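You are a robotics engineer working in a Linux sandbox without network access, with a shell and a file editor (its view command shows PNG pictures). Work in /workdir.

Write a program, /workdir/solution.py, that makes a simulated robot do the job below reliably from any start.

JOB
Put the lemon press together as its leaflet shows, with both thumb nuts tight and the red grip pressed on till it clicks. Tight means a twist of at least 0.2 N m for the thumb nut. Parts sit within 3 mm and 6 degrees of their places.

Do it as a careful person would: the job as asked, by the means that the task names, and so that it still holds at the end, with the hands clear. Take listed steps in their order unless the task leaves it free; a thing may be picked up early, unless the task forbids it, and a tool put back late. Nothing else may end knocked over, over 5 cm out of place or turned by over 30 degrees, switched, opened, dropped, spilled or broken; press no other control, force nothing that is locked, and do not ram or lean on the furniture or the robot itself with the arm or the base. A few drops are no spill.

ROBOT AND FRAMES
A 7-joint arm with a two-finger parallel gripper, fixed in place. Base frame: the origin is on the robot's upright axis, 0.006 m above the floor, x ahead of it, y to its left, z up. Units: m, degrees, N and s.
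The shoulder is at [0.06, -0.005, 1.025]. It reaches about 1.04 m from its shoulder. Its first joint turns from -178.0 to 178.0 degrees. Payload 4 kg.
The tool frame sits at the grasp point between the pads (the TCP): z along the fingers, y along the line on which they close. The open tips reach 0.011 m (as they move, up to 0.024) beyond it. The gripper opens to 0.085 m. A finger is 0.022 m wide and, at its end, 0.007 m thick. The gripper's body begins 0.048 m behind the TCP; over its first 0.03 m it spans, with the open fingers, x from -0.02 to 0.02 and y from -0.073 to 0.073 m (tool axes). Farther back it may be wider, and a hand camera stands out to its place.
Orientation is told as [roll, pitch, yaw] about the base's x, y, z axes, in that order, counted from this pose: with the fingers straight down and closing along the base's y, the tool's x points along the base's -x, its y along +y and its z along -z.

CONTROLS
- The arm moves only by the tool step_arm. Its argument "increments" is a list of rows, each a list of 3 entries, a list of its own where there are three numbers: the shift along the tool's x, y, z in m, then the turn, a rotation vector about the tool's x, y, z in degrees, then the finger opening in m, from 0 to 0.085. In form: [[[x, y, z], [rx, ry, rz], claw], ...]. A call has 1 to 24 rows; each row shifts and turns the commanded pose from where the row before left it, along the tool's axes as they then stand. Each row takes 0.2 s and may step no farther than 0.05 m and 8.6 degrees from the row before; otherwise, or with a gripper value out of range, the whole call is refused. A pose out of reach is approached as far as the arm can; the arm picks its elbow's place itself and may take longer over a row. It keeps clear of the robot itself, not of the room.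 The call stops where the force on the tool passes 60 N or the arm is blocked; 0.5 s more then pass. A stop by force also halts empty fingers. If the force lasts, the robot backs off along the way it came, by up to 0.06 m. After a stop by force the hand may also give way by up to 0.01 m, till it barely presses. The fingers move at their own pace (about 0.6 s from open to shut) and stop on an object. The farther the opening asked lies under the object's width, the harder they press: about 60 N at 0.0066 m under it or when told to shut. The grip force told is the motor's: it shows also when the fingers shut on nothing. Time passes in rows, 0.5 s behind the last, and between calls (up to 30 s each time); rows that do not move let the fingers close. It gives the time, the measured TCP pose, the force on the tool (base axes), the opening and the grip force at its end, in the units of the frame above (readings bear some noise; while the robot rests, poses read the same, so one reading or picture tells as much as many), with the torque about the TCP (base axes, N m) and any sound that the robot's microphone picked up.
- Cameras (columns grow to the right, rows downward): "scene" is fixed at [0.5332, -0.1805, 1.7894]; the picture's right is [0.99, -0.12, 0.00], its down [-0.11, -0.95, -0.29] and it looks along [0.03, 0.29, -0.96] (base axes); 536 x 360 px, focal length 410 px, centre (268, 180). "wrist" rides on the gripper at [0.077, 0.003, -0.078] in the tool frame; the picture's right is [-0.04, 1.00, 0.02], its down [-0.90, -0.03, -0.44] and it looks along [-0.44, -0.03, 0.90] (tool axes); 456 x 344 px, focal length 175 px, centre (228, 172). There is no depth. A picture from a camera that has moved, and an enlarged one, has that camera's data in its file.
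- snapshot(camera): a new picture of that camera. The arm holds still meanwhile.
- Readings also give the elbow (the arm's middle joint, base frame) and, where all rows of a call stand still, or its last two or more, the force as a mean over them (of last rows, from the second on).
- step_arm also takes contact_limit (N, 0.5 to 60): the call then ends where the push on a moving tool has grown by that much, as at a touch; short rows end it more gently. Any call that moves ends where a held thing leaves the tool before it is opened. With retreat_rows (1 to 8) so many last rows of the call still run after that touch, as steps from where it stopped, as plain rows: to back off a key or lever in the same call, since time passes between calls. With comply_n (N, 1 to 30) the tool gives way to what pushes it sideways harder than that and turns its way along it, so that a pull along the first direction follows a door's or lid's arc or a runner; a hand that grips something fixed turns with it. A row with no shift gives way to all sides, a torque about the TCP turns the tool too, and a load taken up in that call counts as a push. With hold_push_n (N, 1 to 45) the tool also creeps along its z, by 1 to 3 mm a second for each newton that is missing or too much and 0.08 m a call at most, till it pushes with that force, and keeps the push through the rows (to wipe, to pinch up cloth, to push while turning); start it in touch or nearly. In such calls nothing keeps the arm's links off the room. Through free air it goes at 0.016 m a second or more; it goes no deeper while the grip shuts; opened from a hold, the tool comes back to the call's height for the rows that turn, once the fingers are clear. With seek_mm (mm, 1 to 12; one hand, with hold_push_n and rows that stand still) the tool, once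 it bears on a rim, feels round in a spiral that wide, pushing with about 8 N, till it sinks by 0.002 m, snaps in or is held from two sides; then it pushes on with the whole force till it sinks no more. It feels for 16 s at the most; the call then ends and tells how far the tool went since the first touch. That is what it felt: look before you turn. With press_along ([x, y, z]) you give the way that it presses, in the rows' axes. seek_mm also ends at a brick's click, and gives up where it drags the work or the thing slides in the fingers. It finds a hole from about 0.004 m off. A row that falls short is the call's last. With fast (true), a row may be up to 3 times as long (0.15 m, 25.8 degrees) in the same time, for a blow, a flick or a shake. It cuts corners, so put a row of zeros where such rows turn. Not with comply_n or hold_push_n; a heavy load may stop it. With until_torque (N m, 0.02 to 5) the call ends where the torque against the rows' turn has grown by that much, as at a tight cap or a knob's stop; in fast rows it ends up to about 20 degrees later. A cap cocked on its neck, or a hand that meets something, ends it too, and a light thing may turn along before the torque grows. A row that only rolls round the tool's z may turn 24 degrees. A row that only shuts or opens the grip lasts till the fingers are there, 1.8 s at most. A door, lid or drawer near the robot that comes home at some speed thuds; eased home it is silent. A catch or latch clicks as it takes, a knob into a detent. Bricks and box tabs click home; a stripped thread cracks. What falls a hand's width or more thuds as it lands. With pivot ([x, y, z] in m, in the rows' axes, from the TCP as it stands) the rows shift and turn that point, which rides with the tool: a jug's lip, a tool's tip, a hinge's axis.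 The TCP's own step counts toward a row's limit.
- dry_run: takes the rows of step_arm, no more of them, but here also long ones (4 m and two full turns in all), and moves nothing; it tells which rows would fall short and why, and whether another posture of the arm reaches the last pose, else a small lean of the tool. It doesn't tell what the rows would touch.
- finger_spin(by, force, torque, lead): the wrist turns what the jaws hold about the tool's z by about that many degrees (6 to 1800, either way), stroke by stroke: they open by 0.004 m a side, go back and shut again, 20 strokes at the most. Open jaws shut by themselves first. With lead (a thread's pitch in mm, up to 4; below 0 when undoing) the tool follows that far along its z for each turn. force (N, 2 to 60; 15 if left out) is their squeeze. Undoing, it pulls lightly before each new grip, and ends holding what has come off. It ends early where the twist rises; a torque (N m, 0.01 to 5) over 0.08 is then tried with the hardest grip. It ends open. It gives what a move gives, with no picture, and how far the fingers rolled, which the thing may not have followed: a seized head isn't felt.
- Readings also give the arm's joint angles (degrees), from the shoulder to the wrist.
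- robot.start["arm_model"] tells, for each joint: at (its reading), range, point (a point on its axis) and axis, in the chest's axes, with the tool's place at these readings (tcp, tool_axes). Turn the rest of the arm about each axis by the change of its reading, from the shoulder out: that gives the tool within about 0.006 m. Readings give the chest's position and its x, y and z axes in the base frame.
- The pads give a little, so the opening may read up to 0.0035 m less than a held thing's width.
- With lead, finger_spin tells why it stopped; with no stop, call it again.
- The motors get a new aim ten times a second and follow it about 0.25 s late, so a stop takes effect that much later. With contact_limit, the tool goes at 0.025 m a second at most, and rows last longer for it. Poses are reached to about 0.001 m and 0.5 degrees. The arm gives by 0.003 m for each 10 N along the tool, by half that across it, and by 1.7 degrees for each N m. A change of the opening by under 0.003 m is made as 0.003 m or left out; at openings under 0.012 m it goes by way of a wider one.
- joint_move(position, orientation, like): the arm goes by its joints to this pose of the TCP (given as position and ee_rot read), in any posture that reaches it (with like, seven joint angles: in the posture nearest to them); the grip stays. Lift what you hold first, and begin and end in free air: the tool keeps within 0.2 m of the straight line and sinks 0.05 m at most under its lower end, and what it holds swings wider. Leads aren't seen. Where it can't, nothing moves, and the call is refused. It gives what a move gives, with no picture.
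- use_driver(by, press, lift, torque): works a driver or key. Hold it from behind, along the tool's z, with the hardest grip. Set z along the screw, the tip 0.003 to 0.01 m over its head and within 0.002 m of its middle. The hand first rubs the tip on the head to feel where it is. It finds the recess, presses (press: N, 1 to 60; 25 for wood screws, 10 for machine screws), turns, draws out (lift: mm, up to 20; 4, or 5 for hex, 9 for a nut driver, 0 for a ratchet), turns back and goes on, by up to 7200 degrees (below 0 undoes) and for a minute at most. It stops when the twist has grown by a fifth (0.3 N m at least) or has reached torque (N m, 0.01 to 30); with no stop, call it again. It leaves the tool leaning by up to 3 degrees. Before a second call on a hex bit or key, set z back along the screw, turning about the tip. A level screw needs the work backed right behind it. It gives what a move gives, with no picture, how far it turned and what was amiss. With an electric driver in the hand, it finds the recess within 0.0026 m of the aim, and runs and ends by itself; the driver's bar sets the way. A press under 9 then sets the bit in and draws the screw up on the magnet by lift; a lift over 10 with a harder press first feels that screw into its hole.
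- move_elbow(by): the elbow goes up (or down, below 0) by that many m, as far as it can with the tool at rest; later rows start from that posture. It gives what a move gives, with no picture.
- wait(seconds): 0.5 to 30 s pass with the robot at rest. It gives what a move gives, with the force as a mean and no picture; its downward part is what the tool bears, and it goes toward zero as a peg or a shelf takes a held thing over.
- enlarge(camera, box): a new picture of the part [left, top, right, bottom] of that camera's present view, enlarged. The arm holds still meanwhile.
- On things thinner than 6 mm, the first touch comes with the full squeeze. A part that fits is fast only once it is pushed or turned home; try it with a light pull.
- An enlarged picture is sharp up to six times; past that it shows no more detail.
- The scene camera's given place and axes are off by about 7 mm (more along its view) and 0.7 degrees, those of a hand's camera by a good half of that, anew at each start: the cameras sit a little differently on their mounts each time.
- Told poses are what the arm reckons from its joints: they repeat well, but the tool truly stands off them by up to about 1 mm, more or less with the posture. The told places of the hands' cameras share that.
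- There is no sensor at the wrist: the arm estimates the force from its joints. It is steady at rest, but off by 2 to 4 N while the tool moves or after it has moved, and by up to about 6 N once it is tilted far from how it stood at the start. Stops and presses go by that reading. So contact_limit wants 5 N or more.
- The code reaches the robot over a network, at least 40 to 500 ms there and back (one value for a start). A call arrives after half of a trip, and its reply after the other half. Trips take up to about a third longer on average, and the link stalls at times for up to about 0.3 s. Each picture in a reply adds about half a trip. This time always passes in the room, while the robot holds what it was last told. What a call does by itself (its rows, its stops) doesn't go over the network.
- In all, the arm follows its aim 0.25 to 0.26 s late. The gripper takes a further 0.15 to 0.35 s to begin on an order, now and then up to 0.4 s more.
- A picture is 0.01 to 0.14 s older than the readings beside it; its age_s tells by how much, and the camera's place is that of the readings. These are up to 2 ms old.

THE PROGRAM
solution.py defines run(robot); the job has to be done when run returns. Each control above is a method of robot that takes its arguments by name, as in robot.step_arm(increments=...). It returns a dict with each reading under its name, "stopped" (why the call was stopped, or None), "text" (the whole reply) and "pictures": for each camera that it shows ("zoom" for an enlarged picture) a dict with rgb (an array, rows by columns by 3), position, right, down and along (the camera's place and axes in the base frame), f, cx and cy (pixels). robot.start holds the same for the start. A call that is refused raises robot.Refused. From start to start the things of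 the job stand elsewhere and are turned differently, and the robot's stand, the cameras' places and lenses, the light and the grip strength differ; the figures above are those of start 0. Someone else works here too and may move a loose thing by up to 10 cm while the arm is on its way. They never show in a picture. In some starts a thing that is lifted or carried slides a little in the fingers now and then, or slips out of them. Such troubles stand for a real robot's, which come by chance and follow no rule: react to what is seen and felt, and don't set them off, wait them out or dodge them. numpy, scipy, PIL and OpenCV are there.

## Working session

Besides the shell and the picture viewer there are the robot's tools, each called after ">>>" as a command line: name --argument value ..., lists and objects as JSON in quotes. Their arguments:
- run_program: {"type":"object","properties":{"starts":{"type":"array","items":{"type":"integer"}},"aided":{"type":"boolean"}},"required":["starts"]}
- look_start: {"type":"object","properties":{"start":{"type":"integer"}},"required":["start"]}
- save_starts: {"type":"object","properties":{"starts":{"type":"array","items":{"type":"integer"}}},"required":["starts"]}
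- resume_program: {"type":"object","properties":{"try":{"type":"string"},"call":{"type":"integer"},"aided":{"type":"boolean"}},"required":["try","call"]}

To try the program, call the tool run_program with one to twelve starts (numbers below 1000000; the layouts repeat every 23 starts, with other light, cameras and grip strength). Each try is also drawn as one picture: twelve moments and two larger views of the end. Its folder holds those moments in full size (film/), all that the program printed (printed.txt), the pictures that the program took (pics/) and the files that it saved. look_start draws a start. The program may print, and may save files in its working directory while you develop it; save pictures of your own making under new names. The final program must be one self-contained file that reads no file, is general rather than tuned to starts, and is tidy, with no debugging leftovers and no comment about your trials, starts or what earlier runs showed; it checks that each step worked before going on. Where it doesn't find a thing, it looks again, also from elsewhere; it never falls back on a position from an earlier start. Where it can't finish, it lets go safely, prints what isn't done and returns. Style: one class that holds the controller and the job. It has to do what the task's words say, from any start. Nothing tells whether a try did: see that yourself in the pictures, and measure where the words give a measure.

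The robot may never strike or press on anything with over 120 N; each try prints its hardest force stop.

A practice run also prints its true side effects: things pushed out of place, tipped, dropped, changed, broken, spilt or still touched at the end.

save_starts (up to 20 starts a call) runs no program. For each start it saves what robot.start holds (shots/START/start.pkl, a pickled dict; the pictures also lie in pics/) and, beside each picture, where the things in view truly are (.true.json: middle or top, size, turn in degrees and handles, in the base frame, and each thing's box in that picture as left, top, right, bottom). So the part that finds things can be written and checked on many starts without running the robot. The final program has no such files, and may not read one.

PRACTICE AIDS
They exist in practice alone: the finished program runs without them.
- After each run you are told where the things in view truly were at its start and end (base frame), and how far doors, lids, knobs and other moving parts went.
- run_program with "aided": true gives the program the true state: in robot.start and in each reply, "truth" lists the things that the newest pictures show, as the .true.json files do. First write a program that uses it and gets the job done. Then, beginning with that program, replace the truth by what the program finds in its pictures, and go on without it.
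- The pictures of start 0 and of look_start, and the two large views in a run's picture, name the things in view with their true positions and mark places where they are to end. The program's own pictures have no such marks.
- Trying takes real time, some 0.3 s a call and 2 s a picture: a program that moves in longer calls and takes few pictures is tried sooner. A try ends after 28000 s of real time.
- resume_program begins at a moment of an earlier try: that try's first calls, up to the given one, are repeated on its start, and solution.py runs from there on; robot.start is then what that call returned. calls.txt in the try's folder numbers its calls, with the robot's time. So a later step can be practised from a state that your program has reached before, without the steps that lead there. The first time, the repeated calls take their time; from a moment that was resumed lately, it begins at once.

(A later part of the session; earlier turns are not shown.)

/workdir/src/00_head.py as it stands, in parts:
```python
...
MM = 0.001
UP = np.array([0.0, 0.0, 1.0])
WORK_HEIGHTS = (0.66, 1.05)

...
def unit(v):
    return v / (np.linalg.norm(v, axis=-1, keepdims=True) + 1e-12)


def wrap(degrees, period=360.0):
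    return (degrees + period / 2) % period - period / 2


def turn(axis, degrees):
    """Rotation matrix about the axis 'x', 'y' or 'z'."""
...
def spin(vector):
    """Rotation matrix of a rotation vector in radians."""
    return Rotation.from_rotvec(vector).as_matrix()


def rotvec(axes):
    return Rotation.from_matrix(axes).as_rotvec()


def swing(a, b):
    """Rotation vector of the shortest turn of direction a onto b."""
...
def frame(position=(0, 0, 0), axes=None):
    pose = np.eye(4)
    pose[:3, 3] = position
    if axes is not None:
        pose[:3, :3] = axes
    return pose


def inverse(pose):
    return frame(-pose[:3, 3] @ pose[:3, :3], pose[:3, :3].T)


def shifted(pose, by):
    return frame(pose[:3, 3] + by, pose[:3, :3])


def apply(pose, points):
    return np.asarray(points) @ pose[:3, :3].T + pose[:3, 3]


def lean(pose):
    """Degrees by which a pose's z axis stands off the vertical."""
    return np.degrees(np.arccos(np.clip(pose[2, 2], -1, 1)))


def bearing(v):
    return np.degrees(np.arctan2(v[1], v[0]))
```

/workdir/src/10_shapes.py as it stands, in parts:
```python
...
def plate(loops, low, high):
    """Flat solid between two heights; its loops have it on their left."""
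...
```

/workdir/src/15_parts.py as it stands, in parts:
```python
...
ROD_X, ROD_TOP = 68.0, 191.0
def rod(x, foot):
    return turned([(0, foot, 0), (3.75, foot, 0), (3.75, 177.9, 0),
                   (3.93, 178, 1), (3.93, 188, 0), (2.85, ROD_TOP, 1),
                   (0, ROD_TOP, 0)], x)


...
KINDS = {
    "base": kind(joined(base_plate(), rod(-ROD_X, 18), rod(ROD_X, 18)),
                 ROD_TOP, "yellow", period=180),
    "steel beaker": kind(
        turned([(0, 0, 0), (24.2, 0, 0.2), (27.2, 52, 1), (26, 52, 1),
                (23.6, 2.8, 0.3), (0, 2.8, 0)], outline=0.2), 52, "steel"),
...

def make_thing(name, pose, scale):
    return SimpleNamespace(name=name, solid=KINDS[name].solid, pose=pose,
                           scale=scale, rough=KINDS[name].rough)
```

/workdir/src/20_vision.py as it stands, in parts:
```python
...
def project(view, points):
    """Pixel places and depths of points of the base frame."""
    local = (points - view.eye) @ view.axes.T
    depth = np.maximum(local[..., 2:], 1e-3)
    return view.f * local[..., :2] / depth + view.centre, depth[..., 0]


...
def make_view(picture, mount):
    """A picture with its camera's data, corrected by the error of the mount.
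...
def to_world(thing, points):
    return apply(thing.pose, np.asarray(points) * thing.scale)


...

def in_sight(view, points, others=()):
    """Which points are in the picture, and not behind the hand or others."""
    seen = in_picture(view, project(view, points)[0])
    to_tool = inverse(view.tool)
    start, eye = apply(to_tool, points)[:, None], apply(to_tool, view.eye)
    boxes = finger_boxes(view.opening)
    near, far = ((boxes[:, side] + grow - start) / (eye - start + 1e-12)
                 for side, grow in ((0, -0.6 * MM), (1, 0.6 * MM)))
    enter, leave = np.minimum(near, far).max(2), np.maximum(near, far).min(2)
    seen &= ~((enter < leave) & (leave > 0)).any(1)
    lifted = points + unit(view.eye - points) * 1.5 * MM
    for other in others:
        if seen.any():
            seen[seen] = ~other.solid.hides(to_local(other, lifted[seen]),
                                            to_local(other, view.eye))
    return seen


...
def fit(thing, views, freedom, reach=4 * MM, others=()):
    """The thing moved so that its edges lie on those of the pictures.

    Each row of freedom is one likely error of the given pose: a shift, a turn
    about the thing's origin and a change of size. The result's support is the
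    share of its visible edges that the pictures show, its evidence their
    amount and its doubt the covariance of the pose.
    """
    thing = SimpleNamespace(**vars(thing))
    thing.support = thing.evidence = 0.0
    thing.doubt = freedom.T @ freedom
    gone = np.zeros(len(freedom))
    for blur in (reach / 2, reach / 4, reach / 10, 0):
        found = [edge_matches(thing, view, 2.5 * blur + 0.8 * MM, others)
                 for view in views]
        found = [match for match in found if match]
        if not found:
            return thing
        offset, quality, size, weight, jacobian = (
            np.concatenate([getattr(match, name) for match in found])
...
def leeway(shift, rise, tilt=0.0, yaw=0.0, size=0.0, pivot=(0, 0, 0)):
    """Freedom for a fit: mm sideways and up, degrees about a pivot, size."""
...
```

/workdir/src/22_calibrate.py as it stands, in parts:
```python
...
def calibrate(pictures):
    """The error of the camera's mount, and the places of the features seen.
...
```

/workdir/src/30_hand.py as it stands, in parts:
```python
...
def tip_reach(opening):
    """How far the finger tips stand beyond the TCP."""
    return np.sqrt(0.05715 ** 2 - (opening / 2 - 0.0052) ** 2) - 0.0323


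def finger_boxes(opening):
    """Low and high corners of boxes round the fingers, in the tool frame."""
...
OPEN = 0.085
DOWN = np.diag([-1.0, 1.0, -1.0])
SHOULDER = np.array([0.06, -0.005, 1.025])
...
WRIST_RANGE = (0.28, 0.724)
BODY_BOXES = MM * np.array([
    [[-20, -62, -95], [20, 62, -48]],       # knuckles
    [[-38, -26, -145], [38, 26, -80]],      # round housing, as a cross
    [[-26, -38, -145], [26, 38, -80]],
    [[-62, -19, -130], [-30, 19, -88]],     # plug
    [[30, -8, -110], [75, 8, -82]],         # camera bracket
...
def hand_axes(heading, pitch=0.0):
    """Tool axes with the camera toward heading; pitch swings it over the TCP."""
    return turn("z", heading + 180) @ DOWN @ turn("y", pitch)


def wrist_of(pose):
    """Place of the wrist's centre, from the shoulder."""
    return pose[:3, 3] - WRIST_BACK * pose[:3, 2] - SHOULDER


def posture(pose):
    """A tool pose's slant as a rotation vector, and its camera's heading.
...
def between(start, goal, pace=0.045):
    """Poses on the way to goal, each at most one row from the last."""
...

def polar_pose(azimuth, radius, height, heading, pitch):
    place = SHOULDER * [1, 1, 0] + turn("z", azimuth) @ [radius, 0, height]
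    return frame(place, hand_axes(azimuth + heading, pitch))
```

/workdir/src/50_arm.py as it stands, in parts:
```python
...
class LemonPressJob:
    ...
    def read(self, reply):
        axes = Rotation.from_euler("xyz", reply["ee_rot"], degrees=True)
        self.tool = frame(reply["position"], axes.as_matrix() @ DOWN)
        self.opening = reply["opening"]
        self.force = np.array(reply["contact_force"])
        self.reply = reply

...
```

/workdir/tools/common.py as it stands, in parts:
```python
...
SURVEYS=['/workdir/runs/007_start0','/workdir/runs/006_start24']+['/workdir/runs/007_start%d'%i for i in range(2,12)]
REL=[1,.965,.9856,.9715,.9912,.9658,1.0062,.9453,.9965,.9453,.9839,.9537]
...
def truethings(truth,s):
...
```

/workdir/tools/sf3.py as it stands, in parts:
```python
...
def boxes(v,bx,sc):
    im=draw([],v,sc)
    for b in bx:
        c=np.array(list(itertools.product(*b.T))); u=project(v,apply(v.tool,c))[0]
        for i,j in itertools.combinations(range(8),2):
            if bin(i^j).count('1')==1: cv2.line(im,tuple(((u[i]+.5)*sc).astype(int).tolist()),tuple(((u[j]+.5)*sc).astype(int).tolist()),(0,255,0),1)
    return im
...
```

```bash
cd /workdir && python3 - <<'EOF'
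s=open('src/15_parts.py').read()
s=s[:s.index('def make_thing')]+'''def hold(width, height, bite, **more):
    """How a part is held: its width there, and the point of its axis that
    lies by bite behind the finger tips. It may be let go by one of its drops
    above its seat, where a rod, peg or stem already guides it."""
    return SimpleNamespace(**{
        "width": width * MM, "height": height * MM, "bite": bite * MM,
        "pitches": range(-40, 51, 10), "squeeze": 7 * MM, "drops": (0,), **more})


ANY_PITCH = range(-50, 81, 10)
HOLDS = {
    "steel beaker": hold(54.3, 48, 8, squeeze=4 * MM),
    "short sleeve": hold(18.9, 51, 8, pitches=ANY_PITCH, drops=(0, 30, 66)),
    "ring bridge": hold(76, 4, 3.5, pitches=range(-20, 31, 10)),
    "pip strainer": hold(78.2, 21, 9, squeeze=4 * MM),
    "reamer cone": hold(44, 9, 4, drops=(0, 3, 6)),
    "domed plunger": hold(11, 88, 14, pitches=ANY_PITCH),
    "long sleeve": hold(16, 70, 11, pitches=ANY_PITCH),
    "crossbar": hold(37.8, 5, 4, pitches=range(-20, 31, 10)),
    "guide bush": hold(28, 16, 3.5, drops=(0, 2, 4, 6)),
    "thumb nut": hold(28, 11, 6, pitches=(0,)),
    "palm grip": hold(42, 16, 8)}


def step(name, side, foot, entry, guide=None, level=0.0):
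    """A step of the leaflet: the part's foot meets its guide (a rod, unless
    one is named) at the height entry and comes to rest at the height foot.
    The guide is measured from its own height level up."""
    return SimpleNamespace(name=name, x=side * ROD_X * MM, foot=foot * MM,
                           entry=entry * MM, guide=guide, level=level * MM)


STEPS = [
    step("short sleeve", -1, 18, ROD_TOP),
    step("short sleeve", 1, 18, ROD_TOP),
    step("steel beaker", 0, 18, 23.2, "base"),
    step("ring bridge", 0, 78, ROD_TOP),
    step("pip strainer", 0, 79.8, 86, "ring bridge"),
    step("reamer cone", 0, 89.5, 101, "pip strainer"),
    step("domed plunger", 0, 92, 104, "pip strainer"),
    step("long sleeve", -1, 86, ROD_TOP),
    step("long sleeve", 1, 86, ROD_TOP),
    step("crossbar", 0, 168, ROD_TOP),
    step("guide bush", 0, 168.2, 212, "domed plunger", 95),
    step("thumb nut", -1, 178, ROD_TOP),
    step("thumb nut", 1, 178, ROD_TOP),
    step("palm grip", 0, 200.6, 212, "domed plunger", 95)]
ROD_TIP = rod(0, 172)


def make_thing(name, pose, scale):
    return SimpleNamespace(name=name, solid=KINDS[name].solid, pose=pose,
                           scale=scale, rough=KINDS[name].rough)


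def altered(thing, **changes):
    return SimpleNamespace(**{**vars(thing), **changes})


'''
open('src/15_parts.py','w').write(s)
s=open('src/20_vision.py').read()
s=s.replace('''    thing = SimpleNamespace(**vars(thing))
    thing.support = thing.evidence = 0.0
    thing.doubt = freedom.T @ freedom
''','''    thing = altered(thing, support=0.0, evidence=0.0, doubt=freedom.T @ freedom)
''')
s=s.replace('''def in_sight(''','''def skin_of(thing):
    return to_world(thing, thing.solid.skin[:, :3])


def in_sight(''',1)
open('src/20_vision.py','w').write(s)
s=open('src/30_hand.py').read()
s=s.replace('''def polar_pose(''','''def within_reach(pose):
    """The pose, shifted level by as much as brings it within the arm's reach."""
    wrist = wrist_of(pose)
    limits = np.sqrt(np.maximum(np.square(WRIST_RANGE) - wrist[2] ** 2, 0.04))
    out = np.linalg.norm(wrist[:2])
    return shifted(pose, unit(wrist * LEVEL) * (np.clip(out, *limits) - out))


def headroom(pose, boxes, points):
    """How far boxes that ride with a pose must rise to pass over the points."""
    corners = apply(pose, corners_of(boxes))
    below = ((points > corners.min(0)) & (points < corners.max(0)))[:, :2].all(1)
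    local = apply(inverse(pose), points[below])[:, None]
    near, far = ((local - boxes[:, side]) / (pose[2, :3] + 1e-9)
                 for side in (0, 1))
    enter, leave = np.minimum(near, far).max(2), np.maximum(near, far).min(2)
    return leave[enter < leave].max(initial=-1.0)


def corners_of(boxes):
    return np.vstack([boxes[:, pick, [0, 1, 2]]
                      for pick in itertools.product((0, 1), repeat=3)])


def grown(boxes, margin):
    return boxes + np.array([[-margin], [margin]])


def lowest(pose, boxes):
    return pose[2, 3] + (boxes * pose[2, :3]).min(1).sum(1).min()


def grasp_of(part, heading, pitch):
    """The tool's pose in the frame of a part that it holds."""
    how = HOLDS[part.name]
    axes = hand_axes(heading, pitch)
    ahead = [8 * MM * np.sin(np.radians(-pitch)) * (how.bite < 7 * MM), 0,
             tip_reach(how.width * part.scale) - how.bite]
    return frame(UP * how.height * part.scale - axes @ ahead, axes)


def polar_pose(''',1)
s=s.replace("SHOULDER * [1, 1, 0]","SHOULDER * LEVEL")
open('src/30_hand.py','w').write(s)
s=open('src/00_head.py').read()
s=s.replace("WORK_HEIGHTS","LEVEL = np.array([1.0, 1.0, 0.0])\nWORK_HEIGHTS")
open('src/00_head.py','w').write(s)
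EOF
cat > tools/t_leaf.py <<'EOF'
exec(open('/workdir/tools/common.py').read())
for i,run in enumerate(SURVEYS):
    L=pickle.load(open(run+'/log.pkl','rb')); m,P=pickle.load(open(run+'/cal.pkl','rb')); tr=L[-1]['truth']
    t=tr['lemon press leaflet'][0]; F=frame([*t['centre'][:2],t['foot_top_z'][0]],turn('z',t['yaw'])); Q=apply(inverse(F),P)
    Q=Q[(abs(Q[:,0])<.23)&(abs(Q[:,1])<.11)&(Q[:,2]>.01)]; c=np.polyfit(Q[:,2],Q[:,1],1)
    print(i,len(Q),c,Q.min(0),Q.max(0),'base',apply(inverse(F),tr['lemon press base'][0]['centre'])[:2],wrap(tr['lemon press base'][0]['yaw']-t['yaw'],180))
    print('    ',[(n[:4],tr[n][0]['size'],apply(inverse(F),tr[n][0]['centre'])[:2].round(2).tolist(),wrap(tr[n][0]['yaw']-t['yaw'])) for n in ('peg board','draining board')],t['size'])
EOF
python3 tools/t_leaf.py
```

```text
0 138 [ 0.5838 -0.1011] [-0.1967 -0.0962  0.0103] [0.2059 0.011  0.1925] base [-0.0198 -0.3125] -49.0
     [('peg ', [0.254, 0.322, 0.027], [-0.36, -0.29], -17.0), ('drai', [0.247, 0.32, 0.011], [0.26, -0.4], -20.0)] [0.42, 0.193, 0.265]
1 234 [ 0.5762 -0.0993] [-0.197  -0.0907  0.0152] [0.1906 0.0327 0.2276] base [ 0.093  -0.2204] -17.0
     [('peg ', [0.245, 0.311, 0.026], [-0.22, -0.36], 5.0), ('drai', [0.252, 0.305, 0.011], [0.36, -0.36], 8.0)] [0.42, 0.193, 0.265]
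2 84 [ 0.574  -0.0985] [-0.2033 -0.0902  0.0144] [0.1905 0.0098 0.19  ] base [ 0.0068 -0.3693] -64.0
     [('peg ', [0.251, 0.318, 0.027], [-0.35, -0.32], -10.0), ('drai', [0.269, 0.333, 0.012], [0.26, -0.42], -3.0)] [0.42, 0.193, 0.265]
3 269 [ 0.5781 -0.0991] [-0.2148 -0.0913  0.0134] [0.1938 0.0367 0.2355] base [ 0.0079 -0.3152] -59.0
     [('peg ', [0.247, 0.313, 0.027], [-0.26, -0.36], -6.0), ('drai', [0.281, 0.319, 0.011], [0.34, -0.27], 16.0)] [0.42, 0.193, 0.265]
4 260 [ 0.5731 -0.1   ] [-0.2165 -0.0938  0.0132] [0.1955 0.0455 0.252 ] base [-0.0143 -0.3122] -81.0
     [('peg ', [0.252, 0.32, 0.027], [-0.37, -0.32], -7.0), ('drai', [0.252, 0.347, 0.012], [0.24, -0.29], 2.0)] [0.42, 0.193, 0.265]
5 239 [ 0.5809 -0.0994] [-0.2056 -0.0912  0.0137] [0.1964 0.0376 0.2362] base [ 0.0869 -0.303 ] 86.0
     [('peg ', [0.245, 0.311, 0.026], [-0.22, -0.38], 12.0), ('drai', [0.279, 0.335, 0.012], [0.34, -0.26], 10.0)] [0.42, 0.193, 0.265]
6 214 [ 0.5875 -0.1005] [-0.2052 -0.1001  0.0103] [0.1958 0.0233 0.212 ] base [ 0.0327 -0.2275] 63.0
     [('peg ', [0.256, 0.325, 0.028], [-0.27, -0.32], -4.0), ('drai', [0.241, 0.315, 0.011], [0.35, -0.31], 4.0)] [0.42, 0.193, 0.265]
7 207 [ 0.577  -0.0984] [-0.2053 -0.0926  0.0118] [0.1993 0.0426 0.2457] base [-0.0146 -0.3075] 35.0
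     [('peg ', [0.24, 0.305, 0.026], [-0.25, -0.3], -5.0), ('drai', [0.252, 0.332, 0.012], [0.34, -0.35], -5.0)] [0.42, 0.193, 0.265]
8 241 [ 0.5871 -0.1007] [-0.2003 -0.0979  0.0128] [0.1957 0.0373 0.2355] base [-0.0261 -0.2169] 86.0
     [('peg ', [0.253, 0.322, 0.027], [-0.3, -0.33], -8.0), ('drai', [0.274, 0.348, 0.012], [0.32, -0.32], 7.0)] [0.42, 0.193, 0.265]
9 177 [ 0.5774 -0.1013] [-0.1977 -0.0909  0.0163] [0.1961 0.0486 0.2583] base [-0.1077 -0.2174] 1.0
     [('peg ', [0.24, 0.305, 0.026], [-0.35, -0.33], 4.0), ('drai', [0.255, 0.353, 0.011], [0.28, -0.31], -1.0)] [0.42, 0.193, 0.265]
10 181 [ 0.5792 -0.0997] [-0.2052 -0.0926  0.012 ] [0.1963 0.0493 0.2575] base [ 0.1119 -0.2232] 21.0
     [('peg ', [0.25, 0.318, 0.027], [-0.2, -0.3], -10.0), ('drai', [0.273, 0.324, 0.013], [0.43, -0.33], 10.0)] [0.42, 0.193, 0.265]
11 246 [ 0.5826 -0.1002] [-0.2046 -0.096   0.0114] [0.1959 0.0452 0.2525] base [-0.039  -0.2563] -63.0
     [('peg ', [0.242, 0.307, 0.026], [-0.28, -0.33], -7.0), ('drai', [0.277, 0.328, 0.012], [0.32, -0.31], -5.0)] [0.42, 0.193, 0.265]
```

```bash
cd /workdir && ls -la src tools && tail -25 src/15_parts.py && grep -n "^def \|^class " src/30_hand.py src/50_arm.py
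```

```text
src:
total 56
drwxr-xr-x 2 agent agent 4096 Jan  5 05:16 .
drwxr-xr-x 8 agent agent 4096 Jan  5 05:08 ..
-rw-r--r-- 1 agent agent 2326 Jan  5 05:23 00_head.py
-rw-r--r-- 1 agent agent 7112 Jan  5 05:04 10_shapes.py
-rw-r--r-- 1 agent agent 5920 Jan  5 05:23 15_parts.py
-rw-r--r-- 1 agent agent 7643 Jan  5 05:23 20_vision.py
-rw-r--r-- 1 agent agent 4917 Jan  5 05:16 22_calibrate.py
-rw-r--r-- 1 agent agent 4386 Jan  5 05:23 30_hand.py
-rw-r--r-- 1 agent agent 3182 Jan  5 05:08 50_arm.py

tools:
total 56
drwxr-xr-x 2 agent agent 4096 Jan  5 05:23 .
drwxr-xr-x 8 agent agent 4096 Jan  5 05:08 ..
-rw-r--r-- 1 agent agent 3551 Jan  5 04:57 ba0.py
-rw-r--r-- 1 agent agent 5190 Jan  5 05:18 common.py
-rw-r--r-- 1 agent agent  816 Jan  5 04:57 lg.py
-rw-r--r-- 1 agent agent  595 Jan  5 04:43 mos.py
-rw-r--r-- 1 agent agent 2534 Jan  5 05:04 sf1.py
-rw-r--r-- 1 agent agent 2446 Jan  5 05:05 sf2.py
-rw-r--r-- 1 agent agent 2165 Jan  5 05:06 sf3.py
-rw-r--r-- 1 agent agent 1127 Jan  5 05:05 sfc.py
-rw-r--r-- 1 agent agent 1045 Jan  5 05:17 t_cal.py
-rw-r--r-- 1 agent agent  617 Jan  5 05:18 t_fit.py
-rw-r--r-- 1 agent agent  743 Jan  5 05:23 t_leaf.py
    step("short sleeve", 1, 18, ROD_TOP),
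    step("steel beaker", 0, 18, 23.2, "base"),
    step("ring bridge", 0, 78, ROD_TOP),
    step("pip strainer", 0, 79.8, 86, "ring bridge"),
    step("reamer cone", 0, 89.5, 101, "pip strainer"),
    step("domed plunger", 0, 92, 104, "pip strainer"),
    step("long sleeve", -1, 86, ROD_TOP),
    step("long sleeve", 1, 86, ROD_TOP),
    step("crossbar", 0, 168, ROD_TOP),
    step("guide bush", 0, 168.2, 212, "domed plunger", 95),
    step("thumb nut", -1, 178, ROD_TOP),
    step("thumb nut", 1, 178, ROD_TOP),
    step("palm grip", 0, 200.6, 212, "domed plunger", 95)]
ROD_TIP = rod(0, 172)


def make_thing(name, pose, scale):
    return SimpleNamespace(name=name, solid=KINDS[name].solid, pose=pose,
                           scale=scale, rough=KINDS[name].rough)


def altered(thing, **changes):
    return SimpleNamespace(**{**vars(thing), **changes})


src/30_hand.py:3:def tip_reach(opening):
src/30_hand.py:8:def finger_boxes(opening):
src/30_hand.py:36:def hand_axes(heading, pitch=0.0):
src/30_hand.py:41:def wrist_of(pose):
src/30_hand.py:46:def posture(pose):
src/30_hand.py:56:def between(start, goal, pace=0.045):
src/30_hand.py:69:def within_reach(pose):
src/30_hand.py:77:def headroom(pose, boxes, points):
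src/30_hand.py:88:def corners_of(boxes):
src/30_hand.py:93:def grown(boxes, margin):
src/30_hand.py:97:def lowest(pose, boxes):
src/30_hand.py:101:def grasp_of(part, heading, pitch):
src/30_hand.py:110:def polar_pose(azimuth, radius, height, heading, pitch):
src/50_arm.py:3:class LemonPressJob:
```

```bash
cd /workdir && cat >> src/22_calibrate.py <<'EOF'
def leaflet_among(features, table):
    """The slanted sheet that most features above the table lie on, as a thing."""
    high = features[features[:, 2] > table + 0.03]
    if len(high) < 20:
        return None
    a, b, c = high[np.random.default_rng(0).integers(len(high), size=(3, 400))]
    normals = unit(np.cross(b - a, c - a))
    near = abs(high @ normals.T - (a * normals).sum(1)) < 4 * MM
    steep = np.linalg.norm(normals * LEVEL, axis=1) > 0.5
    points = high[near[:, (near.sum(0) * steep).argmax()]]
    points = points[cKDTree(points).query(points, 4)[0][:, 3] < 0.07]
    if len(points) < 15:
        return None
    normal = np.linalg.svd(points - points.mean(0), False)[2][2]
    across = unit(np.cross(UP, normal))
    pose = frame(points.mean(0), np.c_[across, np.cross(normal, across), normal])
    x, y, _ = apply(inverse(pose), points).T / MM
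    left, right, top = x.min() - 30, x.max() + 30, y.max() + 80
    foot = (table - pose[2, 3]) / pose[2, 1] / MM
    sheet = np.array([[left, foot], [right, foot], [right, top], [left, top]])
    return SimpleNamespace(solid=plate([sheet / 3], 0, 1), pose=pose, scale=3)


EOF
cat > src/50_arm.py <<'EOF'
# --------------------------------------------------------------------- job

class LemonPressJob:
    """Controller of the arm and its camera, and the assembly done with them."""

    def __init__(self, robot):
        self.robot = robot
        self.read(robot.start)
        self.aim = self.tool
        self.claw = OPEN
        self.lens = dict(robot.start["pictures"]["wrist"], tool=self.tool,
                         opening=OPEN)
        self.set_mount(np.zeros(6))
        self.table = self.base = self.leaflet = None
        self.clutter = np.zeros((0, 3))
        self.loose, self.seated = [], []
        self.held = None    # its pose is told in the tool frame

    # ------------------------------------------------------------- the arm

    def read(self, reply):
        axes = Rotation.from_euler("xyz", reply["ee_rot"], degrees=True)
        self.tool = frame(reply["position"], axes.as_matrix() @ DOWN)
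        self.opening = reply["opening"]
        self.force = np.array(reply["contact_force"])
        self.reply = reply

    def follow(self, poses, **how):
        """Runs one row for each pose; tells whether nothing stopped them."""
        for first in range(0, len(poses), 24):
            rows = []
            for pose in poses[first:first + 24]:
                row = inverse(self.aim) @ pose
                rows.append([row[:3, 3].tolist(),
                             np.degrees(rotvec(row[:3, :3])).tolist(),
                             float(self.claw)])
                self.aim = pose
            self.read(self.robot.step_arm(increments=rows, **how))
            error = inverse(self.aim) @ self.tool
            shift, twist = error[:3, 3], rotvec(error[:3, :3])
            if (self.reply["stopped"] or np.linalg.norm(shift) > 5 * MM
                    or np.linalg.norm(twist) > np.radians(2)):
                self.aim = self.tool
                return False
        return True

    def move(self, goal, pace=0.045, **how):
        return self.follow(between(self.aim, goal, pace), **how)

    def set_claw(self, opening):
        self.claw = float(np.clip(opening, 0, OPEN))
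        self.follow([self.aim])

    def unwind(self):
        """Rises clear of the table and turns the last joint to its middle."""
        self.move(shifted(self.aim, UP * (1.1 - self.aim[2, 3])))
        angle = self.reply["joint angles"][6]
        count = int(abs(angle) / 20) + 1
        self.follow([self.aim @ frame(axes=turn("z", angle * (i + 1) / count))
                     for i in range(count)])

    # ---------------------------------------------------------- the camera

    def set_mount(self, mount):
        self.mount = mount
        self.sample_view = make_view(self.lens, mount)

    def view_from(self, tool):
        """The camera's data as they would be with the tool at this pose."""
        view = self.sample_view
        change = tool @ inverse(view.tool)
        return altered(view, eye=apply(change, view.eye), tool=tool,
                       axes=view.axes @ change[:3, :3].T, opening=self.opening)

    def picture(self, points=None, zoom=6.0):
        """A picture from the hand, enlarged round the points that are given."""
        if points is None:
            picture = self.robot.snapshot(camera="wrist")["pictures"]["wrist"]
        else:
            pixels = project(self.view_from(self.tool), np.atleast_2d(points))[0]
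            middle = np.array([self.lens["cx"], self.lens["cy"]])
            low, high = np.clip([pixels.min(0), pixels.max(0)], 0, 2 * middle)
            share = ((0.6 * (high - low) + 5) / middle).max()
            half = middle * np.clip(share, 1 / zoom, 0.95)
            spot = np.clip((low + high) / 2, half, 2 * middle - half)
            box = np.r_[spot - half, spot + half].tolist()
            reply = self.robot.enlarge(camera="wrist", box=box)
            picture = reply["pictures"]["zoom"]
        return dict(picture, tool=self.tool, opening=self.opening)

    def view(self, points=None, zoom=6.0):
        return make_view(self.picture(points, zoom), self.mount)

    # ------------------------------------------------------ keeping clear

    def press(self):
        return [self.base] + self.seated

    def in_hand(self, tool=None):
        """The held part, if any, as it stands in the base frame."""
        tool = self.tool if tool is None else tool
        return [altered(part, pose=tool @ part.pose)
                for part in [self.held] if part]

    def obstacles(self):
        things = self.press() + self.loose + [self.leaflet]
        return np.vstack([self.clutter] + [skin_of(t) for t in things if t])

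    def clear_height(self, pose, points, margin):
        """The least height of the TCP at which hand and load pass over all."""
        boxes = [BODY_BOXES, finger_boxes(self.opening), finger_boxes(self.claw)]
        if self.held:
            skin = skin_of(self.held)
            boxes.append([[skin.min(0), skin.max(0)]])
        boxes = grown(np.vstack(boxes), margin)
        return pose[2, 3] + max(headroom(pose, boxes, points),
                                self.table + BOARDS - lowest(pose, boxes))

    def clear(self, pose, margin=0.012):
        """The nearest pose above this one that is in reach and in free air."""
        points = self.obstacles()
        for _ in range(3):
            rise = max(self.clear_height(pose, points, margin) - pose[2, 3], 0)
            pose = within_reach(shifted(pose, UP * rise))
        return pose

    def travel(self, goal):
        """Goes up, over whatever stands in the way, and down to the goal."""
        points = self.obstacles()
        way = [self.aim] + between(self.aim, goal, 0.02)
        margin = 0.025 if len(way) > 8 else 0.008
        for _ in range(2):
            need = np.array([max(self.clear_height(pose, points, margin),
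                                 pose[2, 3]) for pose in way])
            need = np.max([need, np.r_[need[1:], 0], np.r_[0, need[:-1]]], 0)
            need = np.minimum(np.maximum.accumulate(need),
                              np.maximum.accumulate(need[::-1])[::-1])
            way = [within_reach(shifted(pose, UP * (height - pose[2, 3])))
                   for pose, height in zip(way, need)]
        poses = [self.aim]
        for pose in way + [goal]:
            poses += between(poses[-1], pose, 0.02)
        return self.follow(thinned(poses))

    def unease(self, pose, openings, points):
        """The cost of working at a pose; infinite where the hand has no room."""
        wrist = wrist_of(pose)
        fingers = np.vstack([finger_boxes(opening) for opening in openings])
        slim = fingers[:, 1, 0] < 0.015
        body = np.vstack([BODY_BOXES, fingers[~slim]])
        forearm = frame(SHOULDER + wrist, spin(swing(UP, -unit(wrist))))
        if (lowest(pose, BODY_BOXES) < self.table + BOARDS
                or headroom(forearm, FOREARM_BOX, points) > 0):
            return np.inf
        slant, heading = posture(pose)
        cost = (4 * slant @ slant
                + 0.1 * max(abs(heading - bearing(wrist)) - 110, 0)
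                + 60 * max(np.linalg.norm(wrist) - 0.68, 0))
        for boxes, margins in ((body, (25, 14, 8, 4)), (fingers[slim], (7, 4, 2, 0))):
            for margin, price in zip(margins, (0, 1.5, 4, 10)):
                wider = grown(boxes, margin * MM)
                wider[:, 1, 2] = boxes[:, 1, 2] + margins[-1] * MM
                if headroom(pose, wider, points) < 0:
                    break
            else:
                return np.inf
            cost += price
        return cost

EOF
python3 - <<'EOF'
s=open('/workdir/src/30_hand.py').read()
s=s.replace('''

def hand_axes(''','''FOREARM_BOX = MM * np.array([[[-50, -50, -50], [50, 50, 250]]])
BOARDS = 0.03   # the boards and their pegs stay under this height


def hand_axes(''',1)
s=s.replace('''def within_reach(''','''def thinned(poses):
    """The poses after the first, without those that one row can pass over."""
    kept = [poses[0]]
    for pose, after in zip(poses[1:], poses[2:]):
        here, row = inverse(kept[-1]) @ pose, inverse(kept[-1]) @ after
        if (np.linalg.norm(row[:3, 3]) > 0.042
                or np.linalg.norm(rotvec(row[:3, :3])) > np.radians(8.5)
                or np.linalg.norm(np.cross(here[:3, 3], unit(row[:3, 3]))) > MM):
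            kept.append(pose)
    return kept[1:] + poses[-1:]


def in_reach(pose):
    wrist = wrist_of(pose)
    return (WRIST_RANGE[0] < np.linalg.norm(wrist) < WRIST_RANGE[1]
            and pose[2, 2] < -0.15 and abs(posture(pose)[1] - bearing(wrist)) < 160)


def within_reach(''',1)
open('/workdir/src/30_hand.py','w').write(s)
EOF
cat > src/60_work.py <<'EOF'
    # ------------------------------------------------------------ planning

    def seat_of(self, step):
        offset = np.array([step.x, 0, step.foot]) * self.base.scale
        return self.base.pose @ frame(offset)

    def lift_over(self, seat):
        """How far above its seat a part is when it is clear of the press."""
        top = max(skin_of(thing)[:, 2].max() for thing in self.press())
        return top + 8 * MM - seat[2, 3]

    def ways_to_place(self, part, grasp, seat, lift, points):
        """The cheapest way to bring a part so held to a seat: cost, pose, drop."""
        how, period = HOLDS[part.name], KINDS[part.name].period
        width = how.width * part.scale
        openings = (width, min(width + 5 * MM, OPEN))
        best = (np.inf, None, 0)
        for yaw in range(0, 360, 180 if period == 180 else 15):
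            pose = seat @ frame(axes=turn("z", yaw)) @ grasp
            if not (in_reach(pose) and in_reach(shifted(pose, UP * lift))):
                continue
            for drop in how.drops:
                cost = 1.5 * np.sqrt(drop)
                if cost < best[0]:
                    cost += self.unease(shifted(pose, UP * drop * MM), openings,
                                        points)
                    if cost < best[0]:
                        best = (cost, yaw, drop * MM)
        return best

    def ways_to_take(self, part, pitches, points):
        """All grasps that the part's place allows, the cheapest first."""
        width = HOLDS[part.name].width * part.scale
        floor = skin_of(part)[:, 2].min()
        headings = (range(0, 360, 60) if part.name == "thumb nut"
                    else range(0, 360, 10 if KINDS[part.name].period else 15))
        ways = []
        for pitch, heading in itertools.product(pitches, headings):
            grasp = grasp_of(part, heading, pitch)
            pose = part.pose @ grasp
            if (not in_reach(pose) or not in_reach(shifted(pose, UP * 0.05))
                    or lowest(pose, finger_boxes(width)) < floor - 1.5 * MM):
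                continue
            for slack, price in ((16 * MM, 0), (8 * MM, 3)):
                opening = min(width + slack, OPEN)
                cost = price + self.unease(pose, (width, opening), points)
                own = np.vstack([BODY_BOXES, finger_boxes(opening)])
                if (cost < np.inf and
                        headroom(pose, grown(own, 2.5 * MM), skin_of(part)) < 0):
                    ways.append(SimpleNamespace(cost=cost, grasp=grasp,
                                                pitch=pitch, opening=opening))
                    if cost < 3:
                        break
        return sorted(ways, key=lambda way: way.cost)

    def plan(self, part, seat, lift, pitches):
        """The grasp that suits both the part's place and its seat, or None."""
        loose, self.loose = self.loose, [t for t in self.loose if t is not part]
        points, self.loose = self.obstacles(), loose
        best, tried = None, set()
        for way in self.ways_to_take(part, pitches, points):
            if best and way.cost > best.cost:
                break
            if way.pitch not in tried or KINDS[part.name].period == 180:
                tried.add(way.pitch)
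                cost, way.yaw, way.drop = self.ways_to_place(
                    part, way.grasp, seat, lift, points)
                way.cost += cost
                if way.cost < (best.cost if best else np.inf):
                    best = way
        return best

    # -------------------------------------------------------------- taking

    def neighbours(self, part):
        return [thing for thing in self.press() + self.loose if thing is not part
                and np.linalg.norm((thing.pose - part.pose)[:2, 3]) < 0.2]

    def refit(self, part, views):
        freedom = leeway(3, 2, 3 * (lean(part.pose) > 1),
                         8 * bool(KINDS[part.name].period))
        found = fit(part, views, freedom, 4 * MM, self.neighbours(part))
        note('refit', part, found)
        part.pose = found.pose

    def take(self, part, way):
        self.claw = way.opening
        views = []
        for side in (-1, 1):
            pose = part.pose @ way.grasp @ frame((0, side * 0.04, 0))
            self.travel(self.clear(shifted(pose, UP * 0.08)))
            views.append(self.view(skin_of(part)))
        self.refit(part, views)
        pose = part.pose @ way.grasp
        rise = (skin_of(part)[:, 2].max() + 0.012
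                - lowest(pose, finger_boxes(self.claw)))
        self.travel(shifted(pose, UP * rise))
        views.append(self.view(skin_of(part)))
        self.refit(part, views)
        if not self.move(part.pose @ way.grasp, 4 * MM, contact_limit=7):
            return False
        views.append(self.view(skin_of(part)))
        self.refit(part, views)
        how = HOLDS[part.name]
        width = how.width * part.scale
        self.set_claw(width - how.squeeze)
        if abs(self.opening - width + MM) > 3 * MM:
            return False
        self.loose = [thing for thing in self.loose if thing is not part]
        self.held = altered(part, pose=inverse(self.tool) @ part.pose)
        self.sight_held()
        self.move(shifted(self.aim, UP * 0.04), 0.015)
        self.sight_held()
        return True

    def sight_held(self):
        part, = self.in_hand()
        pivot = part.pose[:3, 2] * HOLDS[part.name].height * part.scale
        freedom = leeway(1.0, 0.3, 0.5, 3 * bool(KINDS[part.name].period), pivot=pivot)
        view = self.view(skin_of(part))
        found = fit(part, [view], freedom, 3 * MM)
        note('held', part, found, self.tool)
        note('held free', part, fit(part, [view], freedom * 5, 3 * MM), self.tool)
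        self.held.pose = inverse(self.tool) @ found.pose

    # ------------------------------------------------------------- seating

    def vantage(self, hover, side, marks):
        """A pose to one side of hover from which the marks show well."""
        def merit(pose):
            seen = in_sight(self.view_from(pose), marks, self.in_hand(pose))
            return seen.mean() - 2 * np.linalg.norm((pose - hover)[:3, 3])

        ahead = turn("z", posture(hover)[1])
        return max((self.clear(shifted(hover, ahead @ [-back, side * 0.045, 0]))
                    for back in (0, 0.03, 0.06, 0.09, 0.12, 0.16)), key=merit)

    def guides_of(self, step):
        if step.guide:
            return [thing for thing in self.press() if thing.name == step.guide]
        return [altered(self.base, solid=ROD_TIP, pose=self.base.pose
                        @ frame((x * self.base.scale, 0, 0)))
                for x in ([step.x] if step.x else [-ROD_X * MM, ROD_X * MM])]

    def marks_of(self, step):
        marks = []
        for guide in self.guides_of(step):
            skin = guide.solid.skin[:, :3]
            marks.append(to_world(guide, skin[
                (skin[:, 2] >= step.level) & (np.hypot(*skin.T[:2]) < 0.04)]))
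        return marks

    def sight_seat(self, step, hover):
        """Measures the press from two sides; gives the seat's pose."""
        whole, close = [], []
        for side in (-1, 1):
            marks = self.marks_of(step)
            self.travel(self.vantage(hover, side, np.vstack(marks)))
            whole.append(self.view(skin_of(self.base)))
            close += [self.view(points) for points in marks]
        hand = self.in_hand()
        base = fit(self.base, whole + close, leeway(2, 0.5, 0, 2), 4 * MM,
                   self.seated)
        note('base', self.base, base)
        change = base.pose @ inverse(self.base.pose)
        for thing in self.press():
            thing.pose = change @ thing.pose
        places = []
        for guide in self.guides_of(step):
            others = [thing for thing in self.seated if thing is not guide]
            found = fit(guide, close, leeway(1.5, 0.7), 3 * MM, others)
            note('guide', guide, found)
            places.append(found.pose[:3, 3])
        seat = self.seat_of(step)
        seat[:2, 3] = np.mean(places, 0)[:2]
        if len(places) == 2:
            seat[:3, :3] = turn("z", bearing(places[1] - places[0]))
        return seat

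    def tool_for(self, seat, way):
        """The tool's pose that puts the held part in its seat."""
        pose = seat @ frame(axes=turn("z", way.yaw))
        if KINDS[self.held.name].period != 180:
            twist = bearing((way.grasp @ self.held.pose)[:, 0])
            pose = pose @ frame(axes=turn("z", twist))
        return pose @ inverse(self.held.pose)

    def settle(self, goal):
        """Brings the measured pose, not just the aim, to the goal."""
        for _ in range(3):
            error = inverse(self.tool) @ goal
            if (np.linalg.norm(error[:3, 3]) < 0.3 * MM
                    and np.linalg.norm(rotvec(error[:3, :3])) < np.radians(0.25)):
                break
            self.move(self.aim @ error, 0.01)

    def lower(self, height, pace):
        """Lowers the held part's foot to a height, unless it touches first."""
        down = height - self.in_hand()[0].pose[2, 3]
        return down > -0.2 * MM or self.move(
            shifted(self.aim, UP * down), pace, contact_limit=6)

    def put(self, step, way):
        seat = self.seat_of(step)
        lift = self.lift_over(seat)
        seat = self.sight_seat(step, shifted(self.tool_for(seat, way), UP * lift))
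        self.travel(shifted(self.tool_for(seat, way), UP * lift))
        self.sight_held()
        entry = (step.entry - step.foot) * self.base.scale
        above = shifted(self.tool_for(seat, way), UP * (entry + 6 * MM))
        self.move(above, 5 * MM, contact_limit=7)
        self.settle(above)
        self.view(skin_of(self.in_hand()[0]))
        foot = seat[2, 3] + way.drop
        (self.lower(max(seat[2, 3] + entry - 6 * MM, foot), 1.5 * MM)
         and self.lower(foot + 3 * MM, 5 * MM) and self.lower(foot - 3 * MM, MM))
        part, = self.in_hand()
        log('foot', (part.pose[2, 3] - self.base.pose[2, 3]) / self.base.scale / MM, 'of', step.foot / MM, way.drop)
        self.view(skin_of(part))
        if step.name == "thumb nut":
            for _ in range(5):
                self.read(self.robot.finger_spin(by=1800, force=20, torque=0.3, lead=1.25))
                self.view(skin_of(part))
                if 'twist' in self.reply['text'] or self.reply['stopped']:
                    break
            self.aim, self.claw = self.tool, self.opening
            part.pose = seat
        if step.name == "palm grip":
            self.follow([self.aim] * 15, hold_push_n=42, press_along=(-self.aim[2, :3]).tolist())
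            self.aim = self.tool
        self.set_claw(HOLDS[part.name].width * part.scale + 5 * MM)
        self.held = None
        self.move(shifted(self.aim, UP * 0.02), 0.01)
        self.move(shifted(self.aim, UP * (lift - way.drop - 0.02)), 0.03)
        part.pose[2, 3] = seat[2, 3]
        views = []
        hover = self.aim
        self.seated.append(part)
        for side in (-1, 1):
            self.travel(self.vantage(hover, side, skin_of(part)))
            views.append(self.view(skin_of(part)))
        found = fit(part, views, leeway(2, 3, 2, 20 * bool(KINDS[part.name].period)), 4 * MM, self.press()[:-1])
        note('seated', altered(part, pose=seat), found)
        part.pose = found.pose
        return True

EOF
cat > dev_log.py <<'EOF'


import pickle, time, sys, traceback
np.set_printoptions(suppress=True,linewidth=200,precision=2)
LOG=[]; TRUTH={}; LF=open('log.txt','w'); T0=time.time(); CUR=[None]
def log(*a):
    print(*[round(float(x),3) if isinstance(x,(float,np.floating)) else x for x in a],file=LF,flush=True)
def note(what,a,b,tool=None):
    R=np.eye(3) if tool is None else tool[:3,:3]; s=''
    ts=TRUTH.get(a.name.replace('base','lemon press base'))
    if ts and a.solid is KINDS[a.name].solid:
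        c=to_world(b,UP*KINDS[a.name].height/2); t=min(ts,key=lambda t:np.linalg.norm(c-t['centre'])); s=f"vs truth {((c-t['centre'])/MM).round(1)} tilt {t['tilt']}"
    log(f"  {what} {a.name} p{len(LOG)-1} d={(b.pose-a.pose)[:3,3]@R/MM} r={np.degrees(rotvec(b.pose[:3,:3]@a.pose[:3,:3].T)@R).round(1)} sup {b.support:.2f} ev {b.evidence:.0f} sd {np.sqrt(np.diag(R.T@b.doubt[:3,:3]@R))/MM}",s)
class Spy:
    def __init__(s,robot):
        s.robot=robot; s.start=robot.start; s.Refused=robot.Refused; s.n=0; s.note(robot.start)
    def note(s,r):
        if r.get('truth'):
            d={}
            for t in r['truth']: d.setdefault(t['name'],[]).append(t)
            for n,ts in d.items():
                old=TRUTH.get(n,[])
                if len(ts)==1 and len(old)==2:
                    ts=ts+[max(old,key=lambda o:np.linalg.norm(np.subtract(o['centre'],ts[0]['centre'])))]
                TRUTH[n]=ts
    def __getattr__(s,name):
        def call(**k):
            s.n+=1; r=getattr(s.robot,name)(**k); s.note(r)
            if 'position' in r:
                f=sys._getframe(1); st=[]
                while f and f.f_code.co_name!='run': st.append(f.f_code.co_name); f=f.f_back
                j=CUR[0]; ex={a:b for a,b in r.items() if a not in ('text','pictures','truth','time','position','ee_rot','contact_force','torque','opening','grasp_force','joint angles','elbow','chest position','chest axes') and b}
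                e=inverse(j.aim)@frame(r['position'],Rotation.from_euler('xyz',r['ee_rot'],degrees=True).as_matrix()@DOWN)
                log(f"#{s.n} t{r['time']:.0f} {'<'.join([x for x in st if x not in ('follow','move')][:2])} n{len(k.get('increments',[]))} {(np.array(r['position'])/MM).round(1)} e{(j.aim[:3,:3]@e[:3,3]/MM).round(1)} {np.degrees(np.linalg.norm(rotvec(e[:3,:3]))):.1f} F{np.round(r['contact_force'],1)} T{np.round(r['torque'],2)} o{r['opening']/MM:.1f} g{r['grasp_force']:.0f}",ex or '')
                if name!='step_arm' or 'hold_push_n' in k: log('   ',{a:b for a,b in k.items() if a!='increments'},[l for l in r['text'].split('\n') if l.split(':')[0] not in r])
            return r
        return call
_pic=LemonPressJob.picture
def _picture(self,points=None,zoom=6.0):
    p=_pic(self,points,zoom); f=sys._getframe(1)
    while f.f_code.co_name in ('view','<listcomp>'): f=f.f_back
    S=lambda ts:[(t.name,t.pose.copy(),t.scale) for t in ts if t]
    LOG.append(dict(p,rgb=cv2.imencode('.png',np.ascontiguousarray(p['rgb'],np.uint8))[1],tag=f'{getattr(self,"tag","")} {f.f_code.co_name}'.strip(),n=self.robot.n,mount=self.mount.copy(),truth=dict(TRUTH),held=S(self.in_hand()),press=S(self.press()),loose=S(self.loose)))
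    return p
LemonPressJob.picture=_picture
def run(robot):
    j=CUR[0]=LemonPressJob(Spy(robot))
    try: main(j)
    except Exception: log(traceback.format_exc()); print(traceback.format_exc()[-500:])
    log('real',time.time()-T0,'cpu',time.process_time())
    pickle.dump(LOG,open('log.pkl','wb'))
EOF
cat > dev_aided.py <<'EOF'
def main(j):
    j.unwind(); P=[]
    def go(*a): j.move(polar_pose(*a))
    j.tag='first'
    for a in [(25,.55,1.12,0,40),(5,.45,1.12,0,18),(-15,.55,1.12,0,40)]: go(*a); P.append(j.picture())
    b=np.array(TRUTH['lemon press base'][0]['centre']); az=bearing(b-SHOULDER)
    def shots():
        j.tag='wide'; P.append(j.picture()); j.tag='tile'
        a=bearing(j.view_from(j.tool).eye-SHOULDER)
        for r in (.41,.75): P.append(j.picture(polar_pose(a,r,.75,0,0)[:3,3],2))
    for i,d in enumerate((-42,-20,2,24,46)): go(az+d+6,.55,1.08,-90,(18,6)[i%2]); shots()
    for i,d in enumerate((55,35,13,-9,-31)): go(az+d-6,.55,1.08,90,(6,18)[i%2]); shots()
    m,F=calibrate(P); j.set_mount(m); V=[make_view(p,m) for p in P if p['f']>250]
    def things(n,s):
        return [make_thing(n,frame([*t['centre'][:2],t['foot_top_z'][0]],turn('z',t['yaw'])),s) for t in TRUTH[n.replace('base','lemon press base')]]
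    b=things('base',TRUTH['lemon press base'][0]['size'][2]/.191)[0]
    j.base=fit(b,V,leeway(3,3,0,3,.02)); j.table=j.base.pose[2,3]; j.leaflet=leaflet_among(F,j.table)
    j.loose=[fit(t,V,leeway(3,3,0,15*bool(KINDS[n].period))) for n in HOLDS for t in things(n,j.base.scale)]
    for st in STEPS:
        j.tag=st.name.split()[-1]; log('=====',st.name); t=time.process_time(); seat=j.seat_of(st)
        ps=[(j.plan(p,seat,j.lift_over(seat),HOLDS[st.name].pitches),p) for p in j.loose if p.name==st.name]
        ps=sorted([p for p in ps if p[0]],key=lambda p:p[0].cost)
        if not ps: print('no plan',st.name); return
        way,p=ps[0]; log('plan',way.cost,way.pitch,way.yaw,way.drop,way.opening,'cpu',time.process_time()-t)
        if not j.take(p,way): print('take failed',st.name); return
        j.put(st,way)
EOF
cat > tools/t_plan.py <<'EOF'
exec(open('/workdir/tools/common.py').read())
import time
st0=pickle.load(open('/workdir/shots/0/start.pkl','rb'))
for i in map(int,sys.argv[1:]):
    run=SURVEYS[i]; L=pickle.load(open(run+'/log.pkl','rb')); m,P=pickle.load(open(run+'/cal.pkl','rb')); T=truethings(L[-1]['truth'],.981*REL[i])
    j=LemonPressJob(SimpleNamespace(start=st0)); j.base=[t for t in T if t.name=='base'][0]; j.loose=[t for t in T if t is not j.base]; j.table=j.base.pose[2,3]; j.leaflet=leaflet_among(P,j.table)
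    out=[]; t=time.time()
    for st in STEPS:
        seat=j.seat_of(st)
        ps=[(j.plan(p,seat,j.lift_over(seat),HOLDS[st.name].pitches),p) for p in j.loose if p.name==st.name]
        way,p=min(ps,key=lambda p:p[0].cost if p[0] else 1e9)
        out.append(st.name.split()[-1][:5]+(' NONE' if not way else ' c%.0f p%d%s'%(way.cost,way.pitch,' d%d'%(way.drop/MM) if way.drop else '')))
        j.loose=[q for q in j.loose if q is not p]; j.seated.append(altered(p,pose=seat))
    print(i,'%.0fs'%(time.time()-t),' | '.join(out),flush=True)
EOF
python3 tools/t_plan.py 0 1 2 3 4 5 > /tmp/a & python3 tools/t_plan.py 6 7 8 9 10 11 > /tmp/b; wait; cat /tmp/a /tmp/b
```

```text
Still running in the background as job /tmp/bash_jobs.1000/faadb05a79ba (pid 2256).Traceback (most recent call last):
  File "/workdir/tools/t_plan.py", line 11, in <module>
    way,p=min(ps,key=lambda p:p[0].cost if p[0] else 1e9)
          ~~~^^^^^^^^^^^^^^^^^^^^^^^^^^^^^^^^^^^^^^^^^^^^
ValueError: min() iterable argument is empty
```

```bash
cd /workdir && cat /tmp/a /tmp/b; kill -- -$(cat /tmp/bash_jobs.1000/faadb05a79ba/pid); python3 - <<'EOF'
exec(open('/workdir/tools/common.py').read())
print({n:len(k.solid.skin) for n,k in KINDS.items()})
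for r in SURVEYS:
    tr=pickle.load(open(r+'/log.pkl','rb'))[-1]['truth']; print(r[-8:],[n for n in HOLDS if len(tr.get(n,[]))!=KINDS[n].count],end='; ')
EOF
```

```text
0 92s sleev c9 p-40 | sleev c11 p-40 | beake c2 p0 | bridg c4 p0 | strai c10 p10 | cone c9 p10 d6 | plung c2 p20 | sleev c6 p0 | sleev c6 p0 | cross c2 p0 | bush c6 p30 d4 | nut c0 p0 | nut c2 p0 | grip c1 p20
1 100s sleev c8 p-30 | sleev c8 p-30 | beake c2 p0 | bridg c4 p0 | strai c3 p0 | cone c8 p10 d6 | plung c1 p20 | sleev c6 p0 | sleev c6 p0 | cross c2 p0 | bush c2 p10 | nut c0 p0 | nut c0 p0 | grip c0 p0
2 89s sleev c9 p-40 | sleev c9 p-40 | beake c2 p0 | bridg c4 p0 | strai c2 p0 | cone c8 p10 d6 | plung c1 p20 | sleev c6 p0 | sleev c6 p0 | cross c2 p0 | bush c0 p0 | nut c0 p0 | nut c2 p0 | grip c4 p40
3 119s sleev c9 p-40 | sleev c10 p-40 | beake c2 p0 | bridg c4 p0 | strai c2 p0 | cone c9 p0 d6 | plung c1 p20 | sleev c6 p0 | sleev c6 p0 | cross c2 p0 | bush c2 p10 | nut c0 p0 | nut c0 p0 | grip c0 p0
4 100s sleev c9 p-40 | sleev c9 p-40 | beake c2 p0 | bridg c4 p0 | strai c2 p0 | cone c8 p10 d6 | plung c1 p20 | sleev c6 p0 | sleev c6 p0 | cross c2 p0 | bush c0 p0 | nut c0 p0 | nut NONE | grip c0 p0
6 83s sleev c9 p-40 | sleev c13 p-40 | beake c2 p0 | bridg c2 p0 | strai c11 p10 | cone c9 p0 | plung c4 p40 | sleev c6 p10 | sleev c6 p0 | cross c2 p0 | bush c5 p30 d4 | nut NONE | nut c1 p0 | grip c1 p20
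7 118s sleev c8 p-30 | sleev c8 p-30 | beake c2 p0 | bridg c4 p0 | strai c2 p0 | cone c8 p10 d6 | plung c2 p30 | sleev c6 p0 | sleev c6 p0 | cross c2 p0 | bush c2 p10 | nut c0 p0 | nut c0 p0 | grip c0 p10
8 101s sleev c9 p-40 | sleev c9 p-40 | beake c2 p0 | bridg c4 p0 | strai c2 p0 | cone c8 p0 d6 | plung c1 p20 | sleev c6 p0 | sleev c6 p0 | cross c2 p0 | bush c2 p10 | nut c1 p0 | nut c2 p0 | grip c0 p10
{'base': 2459, 'steel beaker': 1384, 'short sleeve': 388, 'ring bridge': 521, 'pip strainer': 1293, 'reamer cone': 469, 'domed plunger': 1140, 'long sleeve': 470, 'crossbar': 401, 'guide bush': 255, 'thumb nut': 152, 'palm grip': 384}
7_start0 []; _start24 []; 7_start2 []; 7_start3 []; 7_start4 []; 7_start5 []; 7_start6 []; 7_start7 []; 7_start8 []; 7_start9 ['thumb nut']; _start10 []; _start11 []; 
```

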